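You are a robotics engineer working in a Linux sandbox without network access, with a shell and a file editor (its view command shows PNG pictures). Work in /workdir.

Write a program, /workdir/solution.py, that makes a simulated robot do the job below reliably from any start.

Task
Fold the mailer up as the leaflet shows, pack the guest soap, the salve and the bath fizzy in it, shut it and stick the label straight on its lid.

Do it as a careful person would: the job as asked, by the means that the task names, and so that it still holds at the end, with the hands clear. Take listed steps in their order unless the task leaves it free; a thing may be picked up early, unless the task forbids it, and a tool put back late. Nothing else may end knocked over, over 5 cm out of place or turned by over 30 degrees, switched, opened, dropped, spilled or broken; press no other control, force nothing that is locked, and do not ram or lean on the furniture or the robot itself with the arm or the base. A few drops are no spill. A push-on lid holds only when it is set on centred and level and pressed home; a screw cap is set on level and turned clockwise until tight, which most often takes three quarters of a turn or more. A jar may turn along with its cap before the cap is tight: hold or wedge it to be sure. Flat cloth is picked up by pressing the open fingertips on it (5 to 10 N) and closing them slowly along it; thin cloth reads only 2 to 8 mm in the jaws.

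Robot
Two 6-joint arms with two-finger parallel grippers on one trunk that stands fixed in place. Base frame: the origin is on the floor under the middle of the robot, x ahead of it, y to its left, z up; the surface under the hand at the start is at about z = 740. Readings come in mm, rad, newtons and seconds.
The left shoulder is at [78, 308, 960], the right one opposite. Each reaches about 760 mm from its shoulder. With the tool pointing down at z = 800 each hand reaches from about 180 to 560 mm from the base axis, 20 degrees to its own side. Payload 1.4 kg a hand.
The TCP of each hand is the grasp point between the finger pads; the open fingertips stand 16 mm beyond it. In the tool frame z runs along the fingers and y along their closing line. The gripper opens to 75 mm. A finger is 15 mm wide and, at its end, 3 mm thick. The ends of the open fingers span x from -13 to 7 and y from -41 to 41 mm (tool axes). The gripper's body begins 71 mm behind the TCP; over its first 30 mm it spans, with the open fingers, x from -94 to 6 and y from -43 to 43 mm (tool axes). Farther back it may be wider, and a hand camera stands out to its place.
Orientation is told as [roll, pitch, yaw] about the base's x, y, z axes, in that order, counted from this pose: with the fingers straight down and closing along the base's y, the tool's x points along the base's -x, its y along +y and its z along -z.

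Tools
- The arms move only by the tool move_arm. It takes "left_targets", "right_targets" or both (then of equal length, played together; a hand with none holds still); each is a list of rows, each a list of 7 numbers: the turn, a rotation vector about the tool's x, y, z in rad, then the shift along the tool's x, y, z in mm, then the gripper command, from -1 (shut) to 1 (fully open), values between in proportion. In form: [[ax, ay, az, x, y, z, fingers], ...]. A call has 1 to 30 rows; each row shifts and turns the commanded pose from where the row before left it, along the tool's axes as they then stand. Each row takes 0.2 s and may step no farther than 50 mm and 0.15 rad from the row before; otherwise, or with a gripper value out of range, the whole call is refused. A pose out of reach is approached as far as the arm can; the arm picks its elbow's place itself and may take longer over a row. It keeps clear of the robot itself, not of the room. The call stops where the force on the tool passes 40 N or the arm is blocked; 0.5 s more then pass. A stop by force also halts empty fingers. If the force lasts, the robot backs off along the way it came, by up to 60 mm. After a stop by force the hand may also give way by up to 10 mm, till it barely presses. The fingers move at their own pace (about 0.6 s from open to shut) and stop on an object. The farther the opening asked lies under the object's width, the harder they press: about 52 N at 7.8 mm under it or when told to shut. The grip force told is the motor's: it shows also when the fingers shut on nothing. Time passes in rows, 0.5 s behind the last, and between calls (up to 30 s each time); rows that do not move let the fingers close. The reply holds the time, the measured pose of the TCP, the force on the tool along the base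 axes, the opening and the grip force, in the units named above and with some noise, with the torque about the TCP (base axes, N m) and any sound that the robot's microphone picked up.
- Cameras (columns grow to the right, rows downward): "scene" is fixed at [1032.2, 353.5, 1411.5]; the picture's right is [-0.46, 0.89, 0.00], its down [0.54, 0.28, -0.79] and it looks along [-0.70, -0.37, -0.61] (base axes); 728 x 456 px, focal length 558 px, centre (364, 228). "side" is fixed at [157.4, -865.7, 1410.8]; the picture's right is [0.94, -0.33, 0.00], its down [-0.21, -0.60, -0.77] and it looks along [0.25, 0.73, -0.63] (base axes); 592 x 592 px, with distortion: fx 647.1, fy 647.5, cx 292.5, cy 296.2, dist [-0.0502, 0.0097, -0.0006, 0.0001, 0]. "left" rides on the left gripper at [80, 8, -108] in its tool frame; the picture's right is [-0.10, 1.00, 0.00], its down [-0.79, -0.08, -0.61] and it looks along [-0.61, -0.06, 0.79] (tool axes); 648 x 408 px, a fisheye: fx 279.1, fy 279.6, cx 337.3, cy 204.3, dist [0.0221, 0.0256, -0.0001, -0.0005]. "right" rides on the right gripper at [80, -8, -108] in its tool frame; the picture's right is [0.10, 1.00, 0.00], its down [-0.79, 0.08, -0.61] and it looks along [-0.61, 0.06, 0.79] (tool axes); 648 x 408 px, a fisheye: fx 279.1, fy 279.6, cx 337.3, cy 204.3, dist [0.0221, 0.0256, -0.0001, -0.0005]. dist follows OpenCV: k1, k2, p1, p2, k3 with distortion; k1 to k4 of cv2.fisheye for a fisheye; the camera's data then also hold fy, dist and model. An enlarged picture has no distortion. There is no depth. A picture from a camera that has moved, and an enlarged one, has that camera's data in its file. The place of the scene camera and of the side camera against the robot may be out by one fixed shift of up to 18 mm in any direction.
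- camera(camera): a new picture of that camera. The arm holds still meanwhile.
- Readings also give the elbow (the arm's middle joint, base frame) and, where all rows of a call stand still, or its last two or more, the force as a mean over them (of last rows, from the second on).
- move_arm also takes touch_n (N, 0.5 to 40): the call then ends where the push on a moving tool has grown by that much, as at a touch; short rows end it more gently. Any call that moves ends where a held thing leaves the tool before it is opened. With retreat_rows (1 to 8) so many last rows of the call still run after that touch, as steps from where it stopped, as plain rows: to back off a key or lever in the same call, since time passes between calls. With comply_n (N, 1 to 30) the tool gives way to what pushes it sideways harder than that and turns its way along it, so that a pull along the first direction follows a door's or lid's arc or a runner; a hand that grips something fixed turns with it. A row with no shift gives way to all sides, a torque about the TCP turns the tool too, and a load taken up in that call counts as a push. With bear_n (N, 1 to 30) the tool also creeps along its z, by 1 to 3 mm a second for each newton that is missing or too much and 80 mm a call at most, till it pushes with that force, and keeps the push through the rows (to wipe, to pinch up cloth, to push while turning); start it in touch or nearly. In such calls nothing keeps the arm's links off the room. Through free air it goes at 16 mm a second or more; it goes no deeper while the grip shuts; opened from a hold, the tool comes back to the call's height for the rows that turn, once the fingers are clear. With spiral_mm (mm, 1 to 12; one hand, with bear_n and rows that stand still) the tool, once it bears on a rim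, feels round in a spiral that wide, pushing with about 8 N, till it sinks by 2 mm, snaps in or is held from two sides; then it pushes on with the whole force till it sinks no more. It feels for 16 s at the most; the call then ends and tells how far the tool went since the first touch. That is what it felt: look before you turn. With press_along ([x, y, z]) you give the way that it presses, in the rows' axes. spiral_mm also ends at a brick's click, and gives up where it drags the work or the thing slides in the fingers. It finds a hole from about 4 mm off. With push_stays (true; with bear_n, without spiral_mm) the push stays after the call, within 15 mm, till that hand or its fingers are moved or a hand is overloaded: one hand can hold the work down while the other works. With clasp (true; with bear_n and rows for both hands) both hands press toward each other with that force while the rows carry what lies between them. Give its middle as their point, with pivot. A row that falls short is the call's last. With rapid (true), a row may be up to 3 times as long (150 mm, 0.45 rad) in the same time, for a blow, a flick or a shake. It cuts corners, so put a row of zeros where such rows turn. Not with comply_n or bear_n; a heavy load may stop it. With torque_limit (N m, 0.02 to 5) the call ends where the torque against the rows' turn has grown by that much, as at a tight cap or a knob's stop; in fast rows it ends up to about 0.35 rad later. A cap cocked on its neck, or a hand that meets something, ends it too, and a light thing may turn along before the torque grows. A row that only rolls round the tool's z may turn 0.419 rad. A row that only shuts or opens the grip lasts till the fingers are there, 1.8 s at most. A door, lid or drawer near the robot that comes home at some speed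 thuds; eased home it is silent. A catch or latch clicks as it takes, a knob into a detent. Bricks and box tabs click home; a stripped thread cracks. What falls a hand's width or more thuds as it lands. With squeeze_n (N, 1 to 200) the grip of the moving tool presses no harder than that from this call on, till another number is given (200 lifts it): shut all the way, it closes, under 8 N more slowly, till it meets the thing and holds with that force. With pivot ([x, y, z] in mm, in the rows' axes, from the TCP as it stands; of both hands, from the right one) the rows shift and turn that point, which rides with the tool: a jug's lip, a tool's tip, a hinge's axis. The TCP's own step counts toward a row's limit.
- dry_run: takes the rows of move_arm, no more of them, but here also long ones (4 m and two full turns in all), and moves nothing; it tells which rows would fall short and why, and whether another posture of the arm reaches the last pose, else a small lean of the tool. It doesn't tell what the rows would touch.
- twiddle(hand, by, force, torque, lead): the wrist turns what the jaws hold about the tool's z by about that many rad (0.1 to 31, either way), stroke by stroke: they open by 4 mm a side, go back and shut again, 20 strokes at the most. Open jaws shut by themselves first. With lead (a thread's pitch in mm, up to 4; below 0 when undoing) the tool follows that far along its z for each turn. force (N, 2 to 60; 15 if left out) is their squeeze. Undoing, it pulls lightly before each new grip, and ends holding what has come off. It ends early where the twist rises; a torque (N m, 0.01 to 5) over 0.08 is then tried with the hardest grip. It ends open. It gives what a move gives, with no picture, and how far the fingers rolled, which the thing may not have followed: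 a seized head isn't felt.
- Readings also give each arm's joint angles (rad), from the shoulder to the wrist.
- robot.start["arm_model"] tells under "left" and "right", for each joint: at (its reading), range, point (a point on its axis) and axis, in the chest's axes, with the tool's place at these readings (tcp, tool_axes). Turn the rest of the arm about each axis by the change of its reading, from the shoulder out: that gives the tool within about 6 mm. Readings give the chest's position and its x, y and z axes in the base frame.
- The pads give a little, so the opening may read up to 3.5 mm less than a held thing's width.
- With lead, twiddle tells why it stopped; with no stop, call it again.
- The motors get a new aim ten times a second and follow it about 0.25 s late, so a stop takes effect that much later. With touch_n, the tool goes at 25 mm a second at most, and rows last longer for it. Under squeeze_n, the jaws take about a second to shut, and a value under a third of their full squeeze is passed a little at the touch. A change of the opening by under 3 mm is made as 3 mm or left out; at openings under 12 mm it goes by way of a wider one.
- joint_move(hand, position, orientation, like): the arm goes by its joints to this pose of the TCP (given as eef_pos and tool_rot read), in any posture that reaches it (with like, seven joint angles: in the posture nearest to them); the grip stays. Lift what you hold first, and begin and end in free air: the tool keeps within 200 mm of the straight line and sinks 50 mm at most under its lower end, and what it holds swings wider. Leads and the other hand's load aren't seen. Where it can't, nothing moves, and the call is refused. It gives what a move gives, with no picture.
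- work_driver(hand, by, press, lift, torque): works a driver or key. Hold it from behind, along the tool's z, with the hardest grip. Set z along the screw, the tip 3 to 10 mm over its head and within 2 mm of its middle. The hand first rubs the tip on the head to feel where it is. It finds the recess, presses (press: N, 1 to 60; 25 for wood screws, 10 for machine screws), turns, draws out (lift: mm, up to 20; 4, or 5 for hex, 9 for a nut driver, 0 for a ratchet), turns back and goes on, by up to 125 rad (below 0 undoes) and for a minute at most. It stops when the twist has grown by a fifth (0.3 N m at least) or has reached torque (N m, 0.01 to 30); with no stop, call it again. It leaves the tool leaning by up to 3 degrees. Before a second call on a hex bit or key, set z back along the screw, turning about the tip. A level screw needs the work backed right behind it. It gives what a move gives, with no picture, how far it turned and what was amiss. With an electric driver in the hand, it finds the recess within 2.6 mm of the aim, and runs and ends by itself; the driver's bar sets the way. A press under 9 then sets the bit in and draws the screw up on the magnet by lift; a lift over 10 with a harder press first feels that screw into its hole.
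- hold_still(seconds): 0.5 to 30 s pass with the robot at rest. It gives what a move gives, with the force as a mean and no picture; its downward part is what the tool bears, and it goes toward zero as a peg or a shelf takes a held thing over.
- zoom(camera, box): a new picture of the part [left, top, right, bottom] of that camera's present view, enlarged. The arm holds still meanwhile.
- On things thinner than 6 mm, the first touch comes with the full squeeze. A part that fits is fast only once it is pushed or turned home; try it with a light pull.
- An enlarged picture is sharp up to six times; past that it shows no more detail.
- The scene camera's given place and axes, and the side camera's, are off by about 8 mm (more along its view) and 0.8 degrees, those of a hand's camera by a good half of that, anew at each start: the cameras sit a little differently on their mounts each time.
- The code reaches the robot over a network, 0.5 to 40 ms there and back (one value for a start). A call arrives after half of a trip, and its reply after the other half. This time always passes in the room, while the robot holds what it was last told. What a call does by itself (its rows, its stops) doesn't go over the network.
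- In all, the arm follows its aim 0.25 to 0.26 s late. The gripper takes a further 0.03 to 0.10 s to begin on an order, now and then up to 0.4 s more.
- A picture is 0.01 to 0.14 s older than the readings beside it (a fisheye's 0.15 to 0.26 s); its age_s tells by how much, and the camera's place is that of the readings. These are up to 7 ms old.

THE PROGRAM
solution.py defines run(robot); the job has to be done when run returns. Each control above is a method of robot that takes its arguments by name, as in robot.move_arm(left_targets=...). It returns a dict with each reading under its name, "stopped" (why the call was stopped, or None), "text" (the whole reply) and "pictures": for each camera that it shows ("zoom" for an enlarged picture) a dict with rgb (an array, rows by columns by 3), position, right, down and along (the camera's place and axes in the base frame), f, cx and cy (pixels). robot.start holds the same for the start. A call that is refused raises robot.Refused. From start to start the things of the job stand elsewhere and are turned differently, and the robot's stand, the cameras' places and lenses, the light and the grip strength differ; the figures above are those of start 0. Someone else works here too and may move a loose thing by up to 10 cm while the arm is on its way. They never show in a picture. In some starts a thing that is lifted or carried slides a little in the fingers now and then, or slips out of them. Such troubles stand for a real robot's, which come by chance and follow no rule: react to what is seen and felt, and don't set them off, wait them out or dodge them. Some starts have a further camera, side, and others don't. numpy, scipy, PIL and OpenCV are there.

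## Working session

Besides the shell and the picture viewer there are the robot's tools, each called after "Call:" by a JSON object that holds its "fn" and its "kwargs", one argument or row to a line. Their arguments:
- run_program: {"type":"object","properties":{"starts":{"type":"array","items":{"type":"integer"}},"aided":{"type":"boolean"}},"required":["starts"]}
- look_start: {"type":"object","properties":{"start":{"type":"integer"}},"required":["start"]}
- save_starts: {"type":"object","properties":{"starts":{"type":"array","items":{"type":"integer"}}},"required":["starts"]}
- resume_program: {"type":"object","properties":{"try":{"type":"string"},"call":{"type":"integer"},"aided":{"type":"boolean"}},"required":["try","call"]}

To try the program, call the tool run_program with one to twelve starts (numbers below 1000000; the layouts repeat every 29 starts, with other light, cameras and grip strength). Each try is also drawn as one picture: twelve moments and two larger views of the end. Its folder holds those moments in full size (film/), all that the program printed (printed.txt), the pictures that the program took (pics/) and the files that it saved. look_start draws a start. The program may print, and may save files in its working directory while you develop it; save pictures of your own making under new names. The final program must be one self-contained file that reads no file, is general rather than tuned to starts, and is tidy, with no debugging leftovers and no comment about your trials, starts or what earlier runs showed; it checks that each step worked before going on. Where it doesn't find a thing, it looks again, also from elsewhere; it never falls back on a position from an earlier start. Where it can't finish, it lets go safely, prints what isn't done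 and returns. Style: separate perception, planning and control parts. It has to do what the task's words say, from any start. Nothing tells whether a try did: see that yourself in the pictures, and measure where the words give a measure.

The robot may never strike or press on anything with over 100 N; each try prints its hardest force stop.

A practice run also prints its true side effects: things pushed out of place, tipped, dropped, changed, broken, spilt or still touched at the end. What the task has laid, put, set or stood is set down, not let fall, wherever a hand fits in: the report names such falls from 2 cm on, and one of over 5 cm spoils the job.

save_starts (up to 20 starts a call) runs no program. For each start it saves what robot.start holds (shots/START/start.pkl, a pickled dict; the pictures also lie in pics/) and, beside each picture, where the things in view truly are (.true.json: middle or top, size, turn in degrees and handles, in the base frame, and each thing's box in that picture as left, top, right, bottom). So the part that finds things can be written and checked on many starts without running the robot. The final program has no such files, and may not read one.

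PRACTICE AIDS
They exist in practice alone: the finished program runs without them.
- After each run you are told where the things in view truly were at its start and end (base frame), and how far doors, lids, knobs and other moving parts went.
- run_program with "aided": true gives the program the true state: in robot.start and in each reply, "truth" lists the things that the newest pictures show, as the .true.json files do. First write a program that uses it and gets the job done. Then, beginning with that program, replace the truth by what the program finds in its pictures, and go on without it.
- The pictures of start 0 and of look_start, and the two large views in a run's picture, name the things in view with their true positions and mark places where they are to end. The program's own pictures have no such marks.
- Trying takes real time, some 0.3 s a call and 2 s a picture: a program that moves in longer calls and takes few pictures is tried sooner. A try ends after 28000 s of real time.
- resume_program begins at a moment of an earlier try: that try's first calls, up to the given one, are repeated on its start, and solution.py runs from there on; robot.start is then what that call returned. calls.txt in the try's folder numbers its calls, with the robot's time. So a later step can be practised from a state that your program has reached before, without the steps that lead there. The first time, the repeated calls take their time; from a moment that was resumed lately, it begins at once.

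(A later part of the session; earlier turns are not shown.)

View /workdir/tmp/m.png

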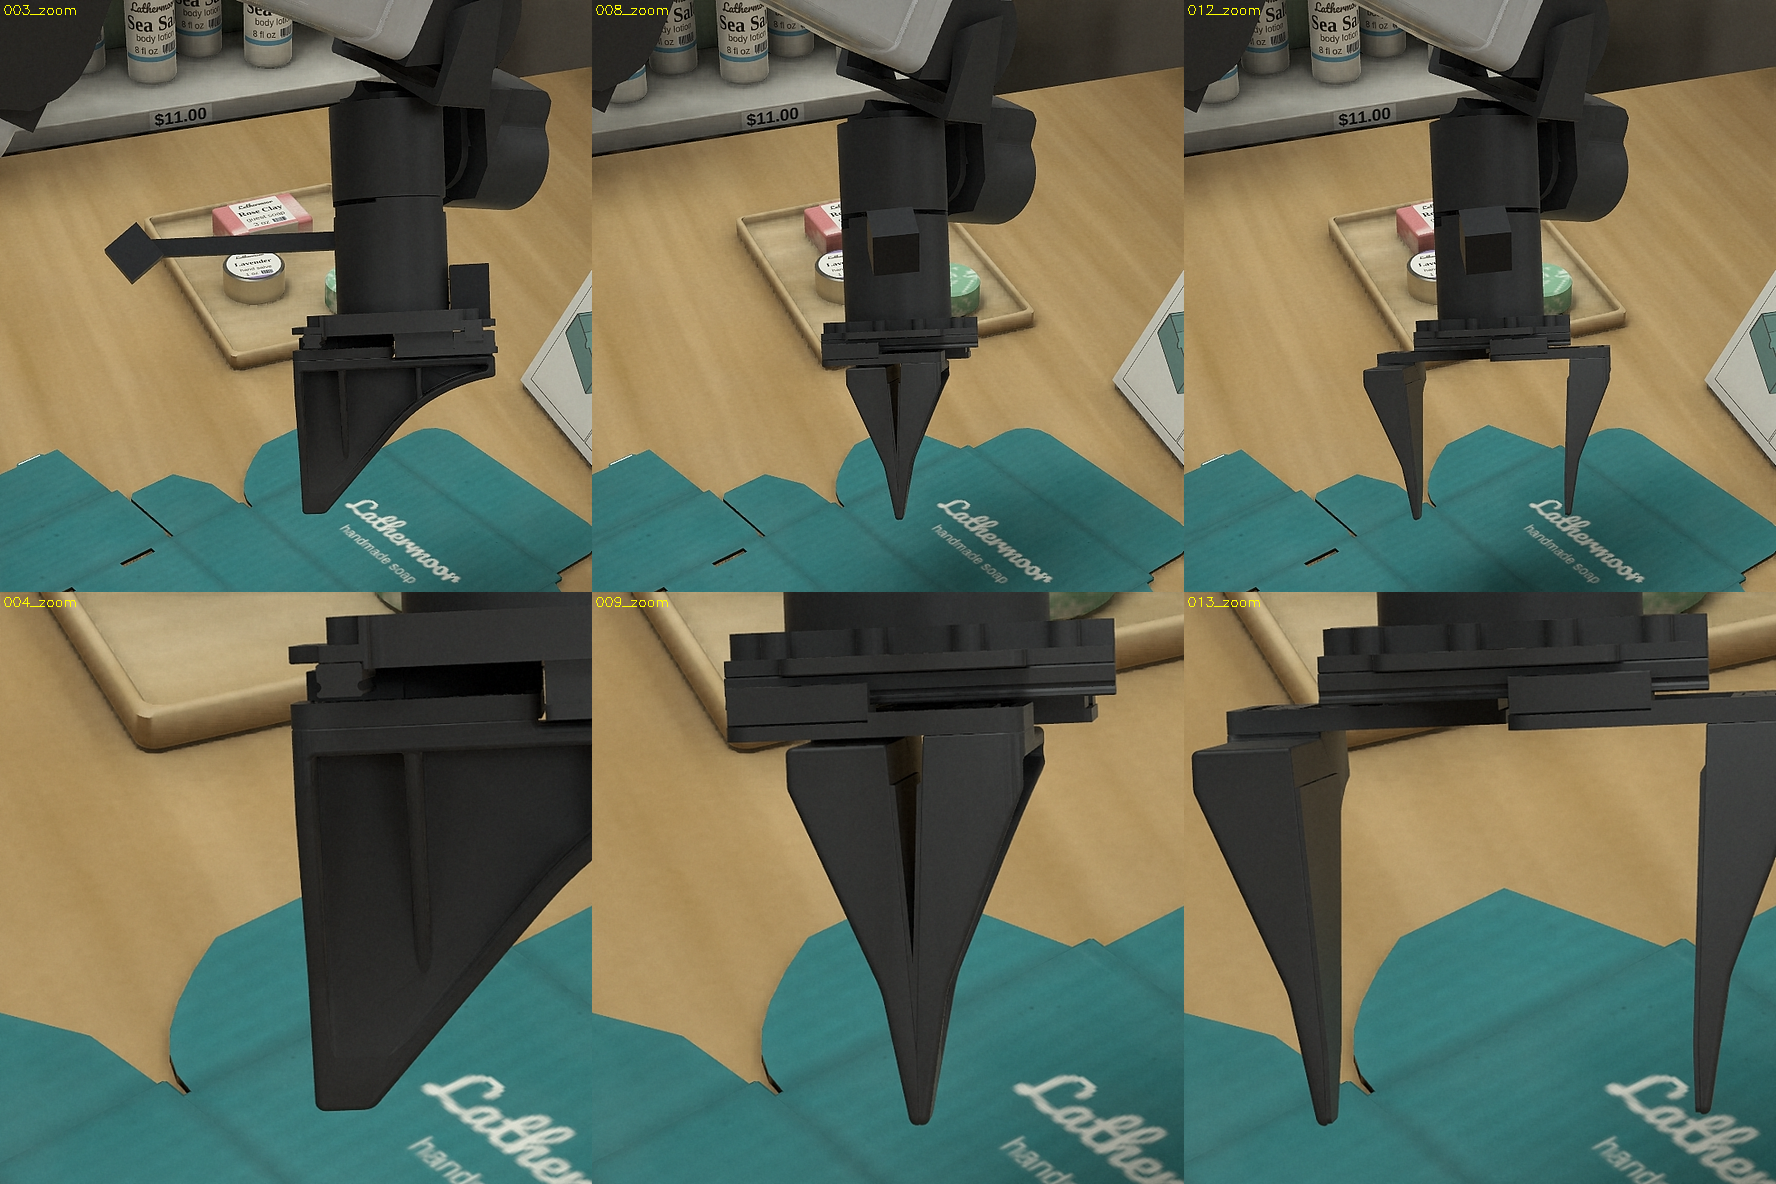

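```bash
cd /workdir
cat > exp/flat.py <<'EOF'
import numpy as np, cv2
from scipy import ndimage as ndi
from scipy.optimize import least_squares
from lib0 import *
def arc(cx,cy,r,a0,a1,n): return [(cx+r*np.cos(a),cy+r*np.sin(a)) for a in np.radians(np.linspace(a0,a1,n))]
HALF=arc(0,-114.3,11,90,0,5)+[(95,-114.3),(95,-112),(122,-110),(147,-96),(147,-64.5),(142,-59.5),(95,-59.5),(95,-56.5),(98,-56.5),(101,-57.7),(156.5,-57.7),(156.5,-54),(162,-54),(218.5,-50.5),(218.5,-39.5),(222,-38),(222,-21),(218.5,-19.5),
(218.5,19.5),(222,21),(222,38),(218.5,39.5),(218.5,50.5),(162,54),(156.5,54),(156.5,57.7),(101,57.7),(98,56.5),(95,56.5),(95,59.5),(142,59.5),(147,64.5),(147,96),(122,110),(95,112),(95,114.3),(87,114.3),(87,116),(95,117.5),(105,123),(115,132.5),(125,145.5),(135,162),(135,199),(87,216),(87,223),(82,223)]+arc(60,252,22,0,90,5)
OUT=np.array(HALF+[(-x,y) for x,y in HALF[:0:-1]])
SLOTS=[np.array([(sx*89,sy*18),(sx*93.5,sy*18),(sx*93.5,sy*41),(sx*89,sy*41)]) for sx in(-1,1) for sy in(-1,1)]
S=4; O=np.array([-330,-220])
def make_sdf():
    m=np.zeros((620*S,660*S),np.uint8)
    yy,xx=np.mgrid[:m.shape[0],:m.shape[1]]
    cv2.fillPoly(m,[np.round((OUT-O)*S*16).astype(np.int32)],1,shift=4)
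    for s in SLOTS: cv2.fillPoly(m,[np.round((s-O)*S*16).astype(np.int32)],0,shift=4)
    d=np.where(m>0,-cv2.distanceTransform(m,cv2.DIST_L2,0)+.5,cv2.distanceTransform(1-m,cv2.DIST_L2,0)-.5)
    return cv2.GaussianBlur(d+.5,(0,0),1)/S
SDF=make_sdf()
def sdf(P): return ndi.map_coordinates(SDF,((P-O)*S).T[::-1],order=1,mode='nearest',output=float)
def rays(c,uv):
    x=(uv[:,0]-c['cx'])/c['f']; y=(uv[:,1]-c['cy'])/c.get('fy',c['f']); m=c.get('model')
    if m=='fisheye':
        td=np.hypot(x,y)+1e-9; th=td.copy(); k=c['dist']
        for _ in range(12): th=td/(1+k[0]*th**2+k[1]*th**4+k[2]*th**6+k[3]*th**8)
        return np.c_[x/td*np.sin(th),y/td*np.sin(th),np.cos(th)]
    if m=='radial':
        x,y=cv2.undistortPoints(np.c_[x,y][:,None],np.eye(3),np.array(c['dist'],float))[:,0].T
    d=np.c_[x,y,np.ones_like(x)]; return d/np.linalg.norm(d,axis=1)[:,None]
def edge_points(c):
    im=cv2.GaussianBlur(np.array(c['rgb'],np.float32),(0,0),0.6); R,G,B=im.transpose(2,0,1)
    teal=((G>1.25*R)&(B>1.15*R)&(G-R>12)&(B>0.8*G)).astype(np.uint8)
    pts=np.vstack([k[:,0] for k in cv2.findContours(teal,cv2.RETR_LIST,cv2.CHAIN_APPROX_NONE)[0] if len(k)>30]).astype(float)
    sm=cv2.GaussianBlur(teal.astype(np.float32),(0,0),1.5); gy,gx=np.gradient(sm); i=pts.astype(int); n=-np.c_[gx[i[:,1],i[:,0]],gy[i[:,1],i[:,0]]]; n/=np.linalg.norm(n,axis=1)[:,None]+1e-9
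    ts=np.arange(-4,9.01,.5); Q=pts[:,None]+ts[None,:,None]*n[:,None]
    prof=cv2.remap(im,Q[...,0].astype(np.float32),Q[...,1].astype(np.float32),cv2.INTER_LINEAR)
    out=prof[:,-4:].mean(1); ok=(out[:,0]>1.2*out[:,2])&(out[:,0]>60)
    s=(prof[...,1]+prof[...,2])-prof[...,0]*((out[:,1]+out[:,2])/(out[:,0]+1e-3))[:,None]
    s=s/(s[:,:3].mean(1)[:,None]+1e-3); j=np.argmax(s<.5,1); ok&=(j>3)&(j<14); j=np.maximum(j,1); a=np.arange(len(j))
    t=ts[j-1]+.5*(s[a,j-1]-.5)/(s[a,j-1]-s[a,j]+1e-9)
    return (pts+t[:,None]*n+0.5)[ok]
def campose(c): return np.array(c['position'],float),Rot.from_matrix(np.array([c['right'],c['down'],c['along']]).T).as_matrix()
def onplane(p,R,d,z=743): D=d@R.T; t=(z-p[2])/np.minimum(D[:,2],-.05); return p+D*t[:,None],t
def fit_cam(c,box):
    d=rays(c,edge_points(c)); p0,Rc=campose(c); Rb=rv([0,0,box[2]])
    def loc(x):
        P,t=onplane(p0+x[:3],rv(x[3:]/200)@Rc,d); return ((P-[box[0],box[1],0])@Rb)[:,:2],t
    def f(x,w):
        P,t=loc(x); return np.r_[sdf(P)*200/t,x*w]
    x=np.zeros(6)
    for sc,w in((10,1),(3,.3),(1,.03),(.4,.003)): r=least_squares(f,x,loss='cauchy',f_scale=sc,args=(w,),diff_step=None); x=r.x
    inl=np.abs(r.fun[:-6])<1.5
    return p0+x[:3],rv(x[3:]/200)@Rc,inl.sum(),inl.mean(),r.fun[:-6][inl].std(),loc(x)[0]
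EOF
cat > exp/a2.py <<'EOF'
from flat import *
import pickle
np.set_printoptions(suppress=True,linewidth=160)
L=pickle.load(open('../runs/005_start0/log.pkl','rb')); out=[];PP=[]
for h,rd,r in L:
    if h=='side': continue
    c=r['pictures'][h]; p,R,n,fr,sd,P=fit_cam(c,(312,-195,np.radians(-70.2))); p0,Rc=campose(c); pt,Rt=meas(rd,h)
    dR=R@Rc.T; tip=pt+Rt@[-5,0,16]; dt=p+dR@(tip-p0)-tip
    q=np.delete(rd[h+'_joint angles'],2)
    print(h[0],n,round(fr,2),round(sd,2),'tip',dt.round(1),'rot',np.degrees(logR(dR)).round(1),'q',q.round(1))
    out.append((h,q,pt,Rt,p0,Rc,p,R,fr)); PP.append(P)
pickle.dump((out,PP),open('../tmp/cal0.pkl','wb'))
EOF
cd exp; python3 a2.py
```

```text
r 676 1.0 0.19 tip [-9.3  6.5  4.5] rot [ 4.3 -4.1 -1.7] q [ 0.7  0.5  2.3  0.2  2.3 -0.8]
r 889 0.99 0.25 tip [-6.  11.3 -3.5] rot [ 3.7 -4.6 -2.1] q [0.7 0.6 1.9 0.9 2.  0.2]
r 576 1.0 0.21 tip [-0.1 -3.4 -5.4] rot [-0.1 -4.1 -1.9] q [ 0.1  0.8  1.4  1.4  1.  -0.4]
r 716 1.0 0.21 tip [-1.5 -2.1  8.6] rot [ 0.9 -4.  -2.1] q [0.1 0.4 2.1 0.4 1.3 0.7]
r 736 1.0 0.23 tip [-2.  10.1  0.4] rot [ 2.6 -3.9 -2.4] q [0.6 0.6 1.5 1.2 1.6 1.1]
r 711 0.99 0.25 tip [-1.5 -5.4  6.1] rot [ 0.5 -3.5 -1.8] q [ 0.   0.4  2.1  0.5  0.9 -0.4]
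r 908 1.0 0.22 tip [1.2 3.3 0.6] rot [ 1.3 -3.9 -2.3] q [0.4 0.4 2.  1.  1.1 1.5]
r 620 0.99 0.22 tip [-3.3  4.1 14.2] rot [ 2.1 -5.  -1.4] q [ 0.1 -0.2  2.8  0.2  1.8  1.4]
r 894 1.0 0.3 tip [-0.2 -1.4  8.8] rot [ 1.3 -4.3 -2.2] q [ 0.1  0.2  2.3  0.4  1.3 -0.4]
r 792 1.0 0.24 tip [-8.3 11.3  1.3] rot [ 3.9 -2.6 -2.3] q [ 0.9  0.6  1.6  0.9  1.7 -0.6]
r 684 0.99 0.22 tip [-1.2  3.8  3.3] rot [ 2.2 -4.1 -2.3] q [ 0.4  0.6  1.5  1.   1.6 -0.5]
r 526 1.0 0.22 tip [-3.  -1.5  5.8] rot [ 1.4 -2.9 -1.4] q [ 0.3  0.3  2.1  0.5  0.8 -0.5]
r 770 1.0 0.22 tip [-8.8  6.7 14.2] rot [ 3.9 -2.4 -1.7] q [ 0.7 -0.   2.5  0.2  1.5  1.5]
r 739 1.0 0.23 tip [-3.5  6.3  3.9] rot [ 2.8 -3.  -2.4] q [ 0.7  0.7  1.4  0.9  1.5 -0.6]
r 662 1.0 0.24 tip [-0.1  4.4 -5.9] rot [ 0.9 -4.4 -2. ] q [0.4 0.6 1.9 1.3 1.2 1.6]
r 698 1.0 0.2 tip [-3.5  8.4  9. ] rot [ 2.9 -4.3 -1.9] q [ 0.4 -0.   2.3  0.6  1.8  1.1]
l 682 0.82 0.29 tip [ 2.1  8.2 -6.6] rot [ 3.8  0.4 -2.2] q [1.  0.8 1.3 1.  1.9 1.1]
l 719 0.77 0.25 tip [  1.2   3.5 -14.2] rot [ 3.8 -0.3 -1.9] q [0.9 0.6 1.7 0.2 1.6 1.6]
l 909 0.87 0.22 tip [-1.3  4.8 -6.7] rot [ 1.8 -0.  -2.9] q [0.8 0.9 1.3 1.2 1.2 1.1]
l 751 0.89 0.25 tip [  2.4   8.6 -12.1] rot [ 3.8 -0.4 -1.8] q [0.9 0.6 1.5 0.6 1.6 0.5]
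l 815 0.84 0.26 tip [  0.9   4.2 -13.8] rot [ 3.9 -0.5 -1.6] q [0.9 0.7 1.6 0.2 1.5 1. ]
l 683 0.74 0.25 tip [ -0.4   2.8 -12. ] rot [ 3.1 -0.2 -2.1] q [0.7 0.4 2.  0.3 1.4 1.4]
l 795 0.87 0.29 tip [ 5.9  9.9 -6.6] rot [ 4.4 -0.4 -1.8] q [1.2 0.8 1.2 0.9 2.1 0.8]
l 1014 0.75 0.24 tip [ -2.5   1.3 -11.6] rot [ 2.3 -0.9 -2.1] q [0.8 0.7 1.7 0.4 1.  1.5]
l 954 0.78 0.3 tip [  4.4  10.  -10.6] rot [ 3.6 -0.7 -2.1] q [ 0.9  0.8  1.3  0.8  1.5 -0.1]
l 800 0.81 0.25 tip [-2.1  5.7 -9.6] rot [ 2.7  0.2 -2.7] q [0.7 1.  0.9 1.1 1.4 0.9]
l 846 0.82 0.23 tip [  6.3   9.8 -11.3] rot [ 4.  -1.3 -2. ] q [ 1.1  0.8  1.3  0.7  1.7 -0. ]
l 858 0.81 0.26 tip [  3.6   9.4 -11.3] rot [ 3.7 -1.  -2.4] q [1.1 0.7 1.5 0.7 1.5 0.4]
l 926 0.82 0.26 tip [ -1.    5.3 -11.3] rot [ 2.9 -0.4 -2.5] q [0.9 0.9 1.1 0.9 1.4 1.5]
l 827 0.86 0.29 tip [  0.5   5.6 -13.3] rot [ 3.8 -0.3 -2. ] q [0.9 0.6 1.8 0.3 1.6 1.1]
l 782 0.74 0.23 tip [ 7.2 10.1 -7.5] rot [ 4.7 -0.7 -1.2] q [1.1 1.1 0.8 0.9 2.1 0.1]
l 950 0.81 0.24 tip [  3.3   9.4 -13.4] rot [ 3.9 -1.1 -2.1] q [1.  1.  1.  0.8 1.5 0.3]
```

```bash
cd /workdir/exp; cat > a3.py <<'EOF'
from flat import *
import pickle
np.set_printoptions(suppress=True,linewidth=160,precision=2)
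out,PP=pickle.load(open('../tmp/cal0.pkl','rb'))
M=np.diag([1.,-1,1])
def fk(q,g=np.zeros(12),lens=np.zeros(4)):
    R=rv([0,0,q[0]]); p=np.array([60,-300,960.])+R@[20,0,0]; ax=[(np.array([60,-300,960.]),np.array([0,0,1.]))]
    R=R@rv([g[0],0,0]); ax.append((p,R[:,1])); R=R@rv([0,q[1],0]); p=p+R@[0,0,264+lens[0]]
    R=R@rv([g[1],0,g[2]]); ax.append((p,R[:,1])); R=R@rv([0,q[2],0]); p=p+R@[-60,0,245+lens[1]]
    R=R@rv([g[3],0,g[4]]); ax.append((p,R[:,1])); R=R@rv([0,q[3],0]); p=p+R@[0,0,74.3+lens[2]]
    R=R@rv([0,0,g[5]]); ax.append((p,R[:,0])); R=R@rv([q[4]-np.pi/2,0,0])
    R=R@rv([0,g[6],0]); ax.append((p,R[:,2])); R=R@rv([0,0,q[5]]); p=p+R@[44,0,166.1+lens[3]]
    return p,R,ax
def grav(q):
    p,R,ax=fk(q); ms=[(1,1.4,(ax[1][0]+ax[2][0])/2),(2,1.0,(ax[2][0]+ax[3][0])/2),(3,.46,ax[4][0]-ax[4][1]*50),(4,.4,ax[4][0]),(5,.6,p+R@[-44,0,-100])]
    return np.array([sum(np.cross((c-ax[j][0])/1000,[0,0,-9.81*m])@ax[j][1] for k,m,c in ms if k>=j) for j in range(6)])
SZ=dict(off=6,cam=6,base=6,comp=6,gain=6,geo=7,lens=4,back=6)
for h in('right','left'):
  D=[]
  for hh,q,pt,Rt,p0,Rc,p,R,fr in out:
    if hh!=h: continue
    q=ik(h,pt,Rt)
    if h=='left': pt,Rt,p0,Rc,p,R=M@pt,M@Rt@M,M@p0,M@Rc@M,M@p,M@R@M
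    D.append((q,Rt.T@(p0-pt),Rt.T@Rc,p,R,grav(q)))
  print(h,np.mean([d[1] for d in D],0),np.std([d[1] for d in D],0),np.abs(fk(q)[0]-pt).max())
  for use in(['off','cam'],['off','cam','base'],['off','cam','comp'],['off','cam','gain'],['off','cam','back'],['off','cam','geo','lens'],['off','cam','comp','back'],['off','cam','comp','back','base'],['off','cam','comp','gain','base']):
    def un(x):
        P={k:np.zeros(n) for k,n in SZ.items()}; i=0
        for k in use: P[k]=x[i:i+SZ[k]]; i+=SZ[k]
        return P
    def f(x):
        P=un(x); r=[]; d=np.pi/180
        for q,cp,cR,p,R,t in D:
            pt,Rt,_=fk(q+d*(P['off']+P['comp']*t+P['gain']*(q-[.6,.6,1.7,.7,1.57,0])+P['back']*np.tanh(t/.1)),P['geo']*d,P['lens'])
            B=rv(P['base'][3:]*d); pt=B@(pt-[60,-300,920])+[60,-300,920]+P['base'][:3]; Rt=B@Rt
            pc=pt+Rt@(cp+P['cam'][:3]); Rc=Rt@rv(P['cam'][3:]*d)@cR
            r.append(np.r_[pc+Rc[:,2]*150-p-R[:,2]*150,logR(Rc@R.T)*150])
        return np.r_[np.ravel(r),x*.05]
    r=least_squares(f,np.zeros(sum(SZ[k] for k in use))); e=r.fun[:len(D)*6].reshape(-1,6)
    print(' rms',np.sqrt((e**2).mean(0)),*[f'{k}{v}' for k,v in un(r.x).items() if k in use])
EOF
python3 a3.py
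```

```text
right [  78.88   -8.29 -108.96] [0.13 0.22 0.19] 353.73015808664917
 rms [3.25 3.06 2.85 0.82 1.08 0.78] off[ 0.73 -2.26  4.81 -7.19 -0.22  7.93] cam[  1.03 -11.63 -11.    -0.09  -0.06  -5.09]
 rms [0.67 0.67 0.5  0.42 0.49 0.41] off[-0.08 -0.12  0.46 -4.99 -0.78  1.59] cam[ 1.33  0.13 -6.27 -0.08  0.06  0.56] base[-17.41  -2.71  -0.13  -0.49  -0.34  -0.08]
 rms [2.19 3.08 1.37 1.45 1.09 0.96] off[ 0.63 -5.51  5.1  -6.5  -0.58  6.91] cam[ 0.94 -9.65 -7.14  0.27 -0.2  -4.16] comp[-0.    0.32 -0.07  0.72  3.5   0.  ]
 rms [1.63 1.41 1.37 0.97 0.93 1.59] off[ 0.9  -3.23  5.41 -6.42 -0.56  3.23] cam[ 1.48 -1.77 -6.39  0.26  0.01 -0.48] gain[ 1.91  1.2  -1.19 -1.56 -0.63 -0.07]
 rms [2.95 3.01 2.86 1.17 1.07 0.8 ] off[ 0.69 -1.19  2.42 -7.07 -0.28  8.79] cam[  0.69 -13.34 -10.56  -0.12  -0.03  -6.  ] back[ 0.   -1.19  2.42 -0.17  0.37  0.  ]
 rms [1.22 2.8  1.78 0.73 0.71 0.53] off[-0.32 -0.86  3.35 -7.32 -0.73  4.65] cam[ 0.73 -6.25 -6.9   0.12  0.17 -2.3 ] geo[-1.54 -0.34  1.27 -0.64  0.74  0.72 -0.08] lens[ -3.57 -10.56   4.39  -6.9 ]
 rms [2.15 3.04 1.35 1.5  1.07 0.99] off[ 0.63 -2.72  2.55 -6.49 -0.63  6.54] cam[ 1.02 -8.95 -7.13  0.32 -0.22 -3.8 ] comp[ 0.    0.31 -0.08  0.41  0.08 -0.  ] back[ 0.   -2.72  2.56  0.16  0.69  0.  ]
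 rms [0.4  0.36 0.33 0.3  0.15 0.33] off[-0.1  -0.29  0.12 -4.86 -0.81  0.99] cam[ 1.3   1.28 -4.58  0.04  0.01  1.12] base[-17.3   -2.49   0.35  -0.33  -0.46  -0.1 ] comp[ 0.    0.05  0.05  0.21 -1.57  0.  ] back[ 0.   -0.29  0.12  0.18  0.59  0.  ]
 rms [0.48 0.5  0.28 0.16 0.15 0.38] off[-0.08  0.31  0.74 -5.26 -0.78  1.5 ] cam[ 1.18  0.14 -5.2  -0.02  0.03  0.67] base[-16.5   -2.15   1.15  -0.4   -0.36  -0.08] comp[-0.   -0.07  0.05  0.6   7.66  0.  ] gain[ 0.02  0.5  -0.42 -0.13  2.31 -0.03]
left [  80.57   -7.24 -107.81] [0.19 0.24 0.2 ] 0.00716255797726717
 rms [1.15 1.05 0.9  0.62 0.64 0.35] off[-0.16  1.33 -1.3   1.72  1.56 -2.24] cam[ 2.15 -0.45  3.14  0.61  0.53 -0.76]
 rms [0.51 0.51 0.53 0.35 0.36 0.23] off[ 0.16  0.65  0.47  1.16  1.36 -1.27] cam[ 2.6  -2.25  2.41  0.23  0.46 -1.1 ] base[ 7.18  2.93  1.2  -0.28 -0.56  0.16]
 rms [0.75 0.85 0.89 0.69 0.43 0.34] off[-0.15  1.34 -1.91  1.44  1.54 -1.73] cam[ 2.05 -1.65  4.55  0.61  0.49 -1.25] comp[-0.   -0.01  0.1   0.88  0.06  0.  ]
 rms [0.68 0.59 0.93 0.6  0.38 0.39] off[ 0.02  1.55 -1.67  2.2   1.7  -1.68] cam[ 2.47 -1.79  2.93  0.34  0.48 -1.4 ] gain[-0.57  0.3   0.42 -0.48  0.05  0.08]
 rms [0.97 0.95 0.92 0.7  0.53 0.36] off[-0.14  0.68 -0.68  1.21  1.56 -3.03] cam[2.17 1.23 3.27 0.59 0.5  0.07] back[ 0.    0.68 -0.68  0.63 -0.11  0.  ]
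 rms [0.44 0.59 0.77 0.43 0.33 0.23] off[-0.12  1.15 -0.64  1.5   1.09 -0.85] cam[ 3.38 -3.32  2.66  0.28  0.33 -1.95] geo[-0.16 -0.14 -0.19 -0.06 -0.4   0.24  0.18] lens[ 2.04  3.18 -4.06  2.66]
 rms [0.74 0.85 0.9  0.69 0.42 0.34] off[-0.15  0.68 -0.94  1.39  1.54 -1.8 ] cam[ 2.06 -1.49  4.53  0.61  0.49 -1.18] comp[ 0.   -0.01  0.09  0.84 -0.37  0.  ] back[ 0.    0.68 -0.94  0.08  0.08  0.  ]
 rms [0.32 0.37 0.51 0.21 0.15 0.22] off[ 0.19  0.61 -0.4   0.62  1.31 -1.4 ] cam[ 2.26 -1.98  4.05  0.29  0.46 -0.91] base[ 6.69  2.08  3.28 -0.1  -0.7   0.19] comp[-0.   -0.02  0.22  0.27 -0.66 -0.  ] back[-0.    0.61 -0.4   0.3   0.25 -0.  ]
 rms [0.38 0.37 0.51 0.22 0.18 0.23] off[ 0.19  2.18 -1.33  0.52  1.27 -1.16] cam[ 2.3  -2.41  4.42  0.31  0.44 -1.09] base[ 6.52  1.54  4.57 -0.11 -0.75  0.19] comp[ 0.   -0.1   0.31  0.78  3.62 -0.  ] gain[ 0.03  0.57  0.22  0.44  1.04 -0.05]
```

```bash
cd /workdir/exp; cat > a4.py <<'EOF'
from flat import *
import pickle
ims=[]
for s in range(20):
    d=pickle.load(open(f'../shots/{s}/start.pkl','rb'))
    cs=[d['pictures'][k] for k in('scene','side')]
    c=min(cs,key=lambda c:abs(c['position'][0]-350))
    y,x=np.meshgrid(np.arange(700,-700,-4),np.arange(1000,-50,-4))
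    uv=project(c,np.stack([x,y,x*0+740],-1)).astype(np.float32)
    im=cv2.remap(np.array(c['rgb']),uv[...,0],uv[...,1],cv2.INTER_LINEAR)
    for X in range(0,1000,200): im[(1000-X)//4,::4]=(255,0,0)
    for Y in(-300,0,300): im[::4,(700-Y)//4]=(255,0,0)
    cv2.putText(im,str(s),(3,14),0,0.5,(255,255,0),1); ims.append(im)
cv2.imwrite('../tmp/m.png',np.vstack([np.hstack(ims[i:i+5]) for i in range(0,20,5)])[:,:,::-1])
EOF
python3 a4.py
```

```text
(no output)
```

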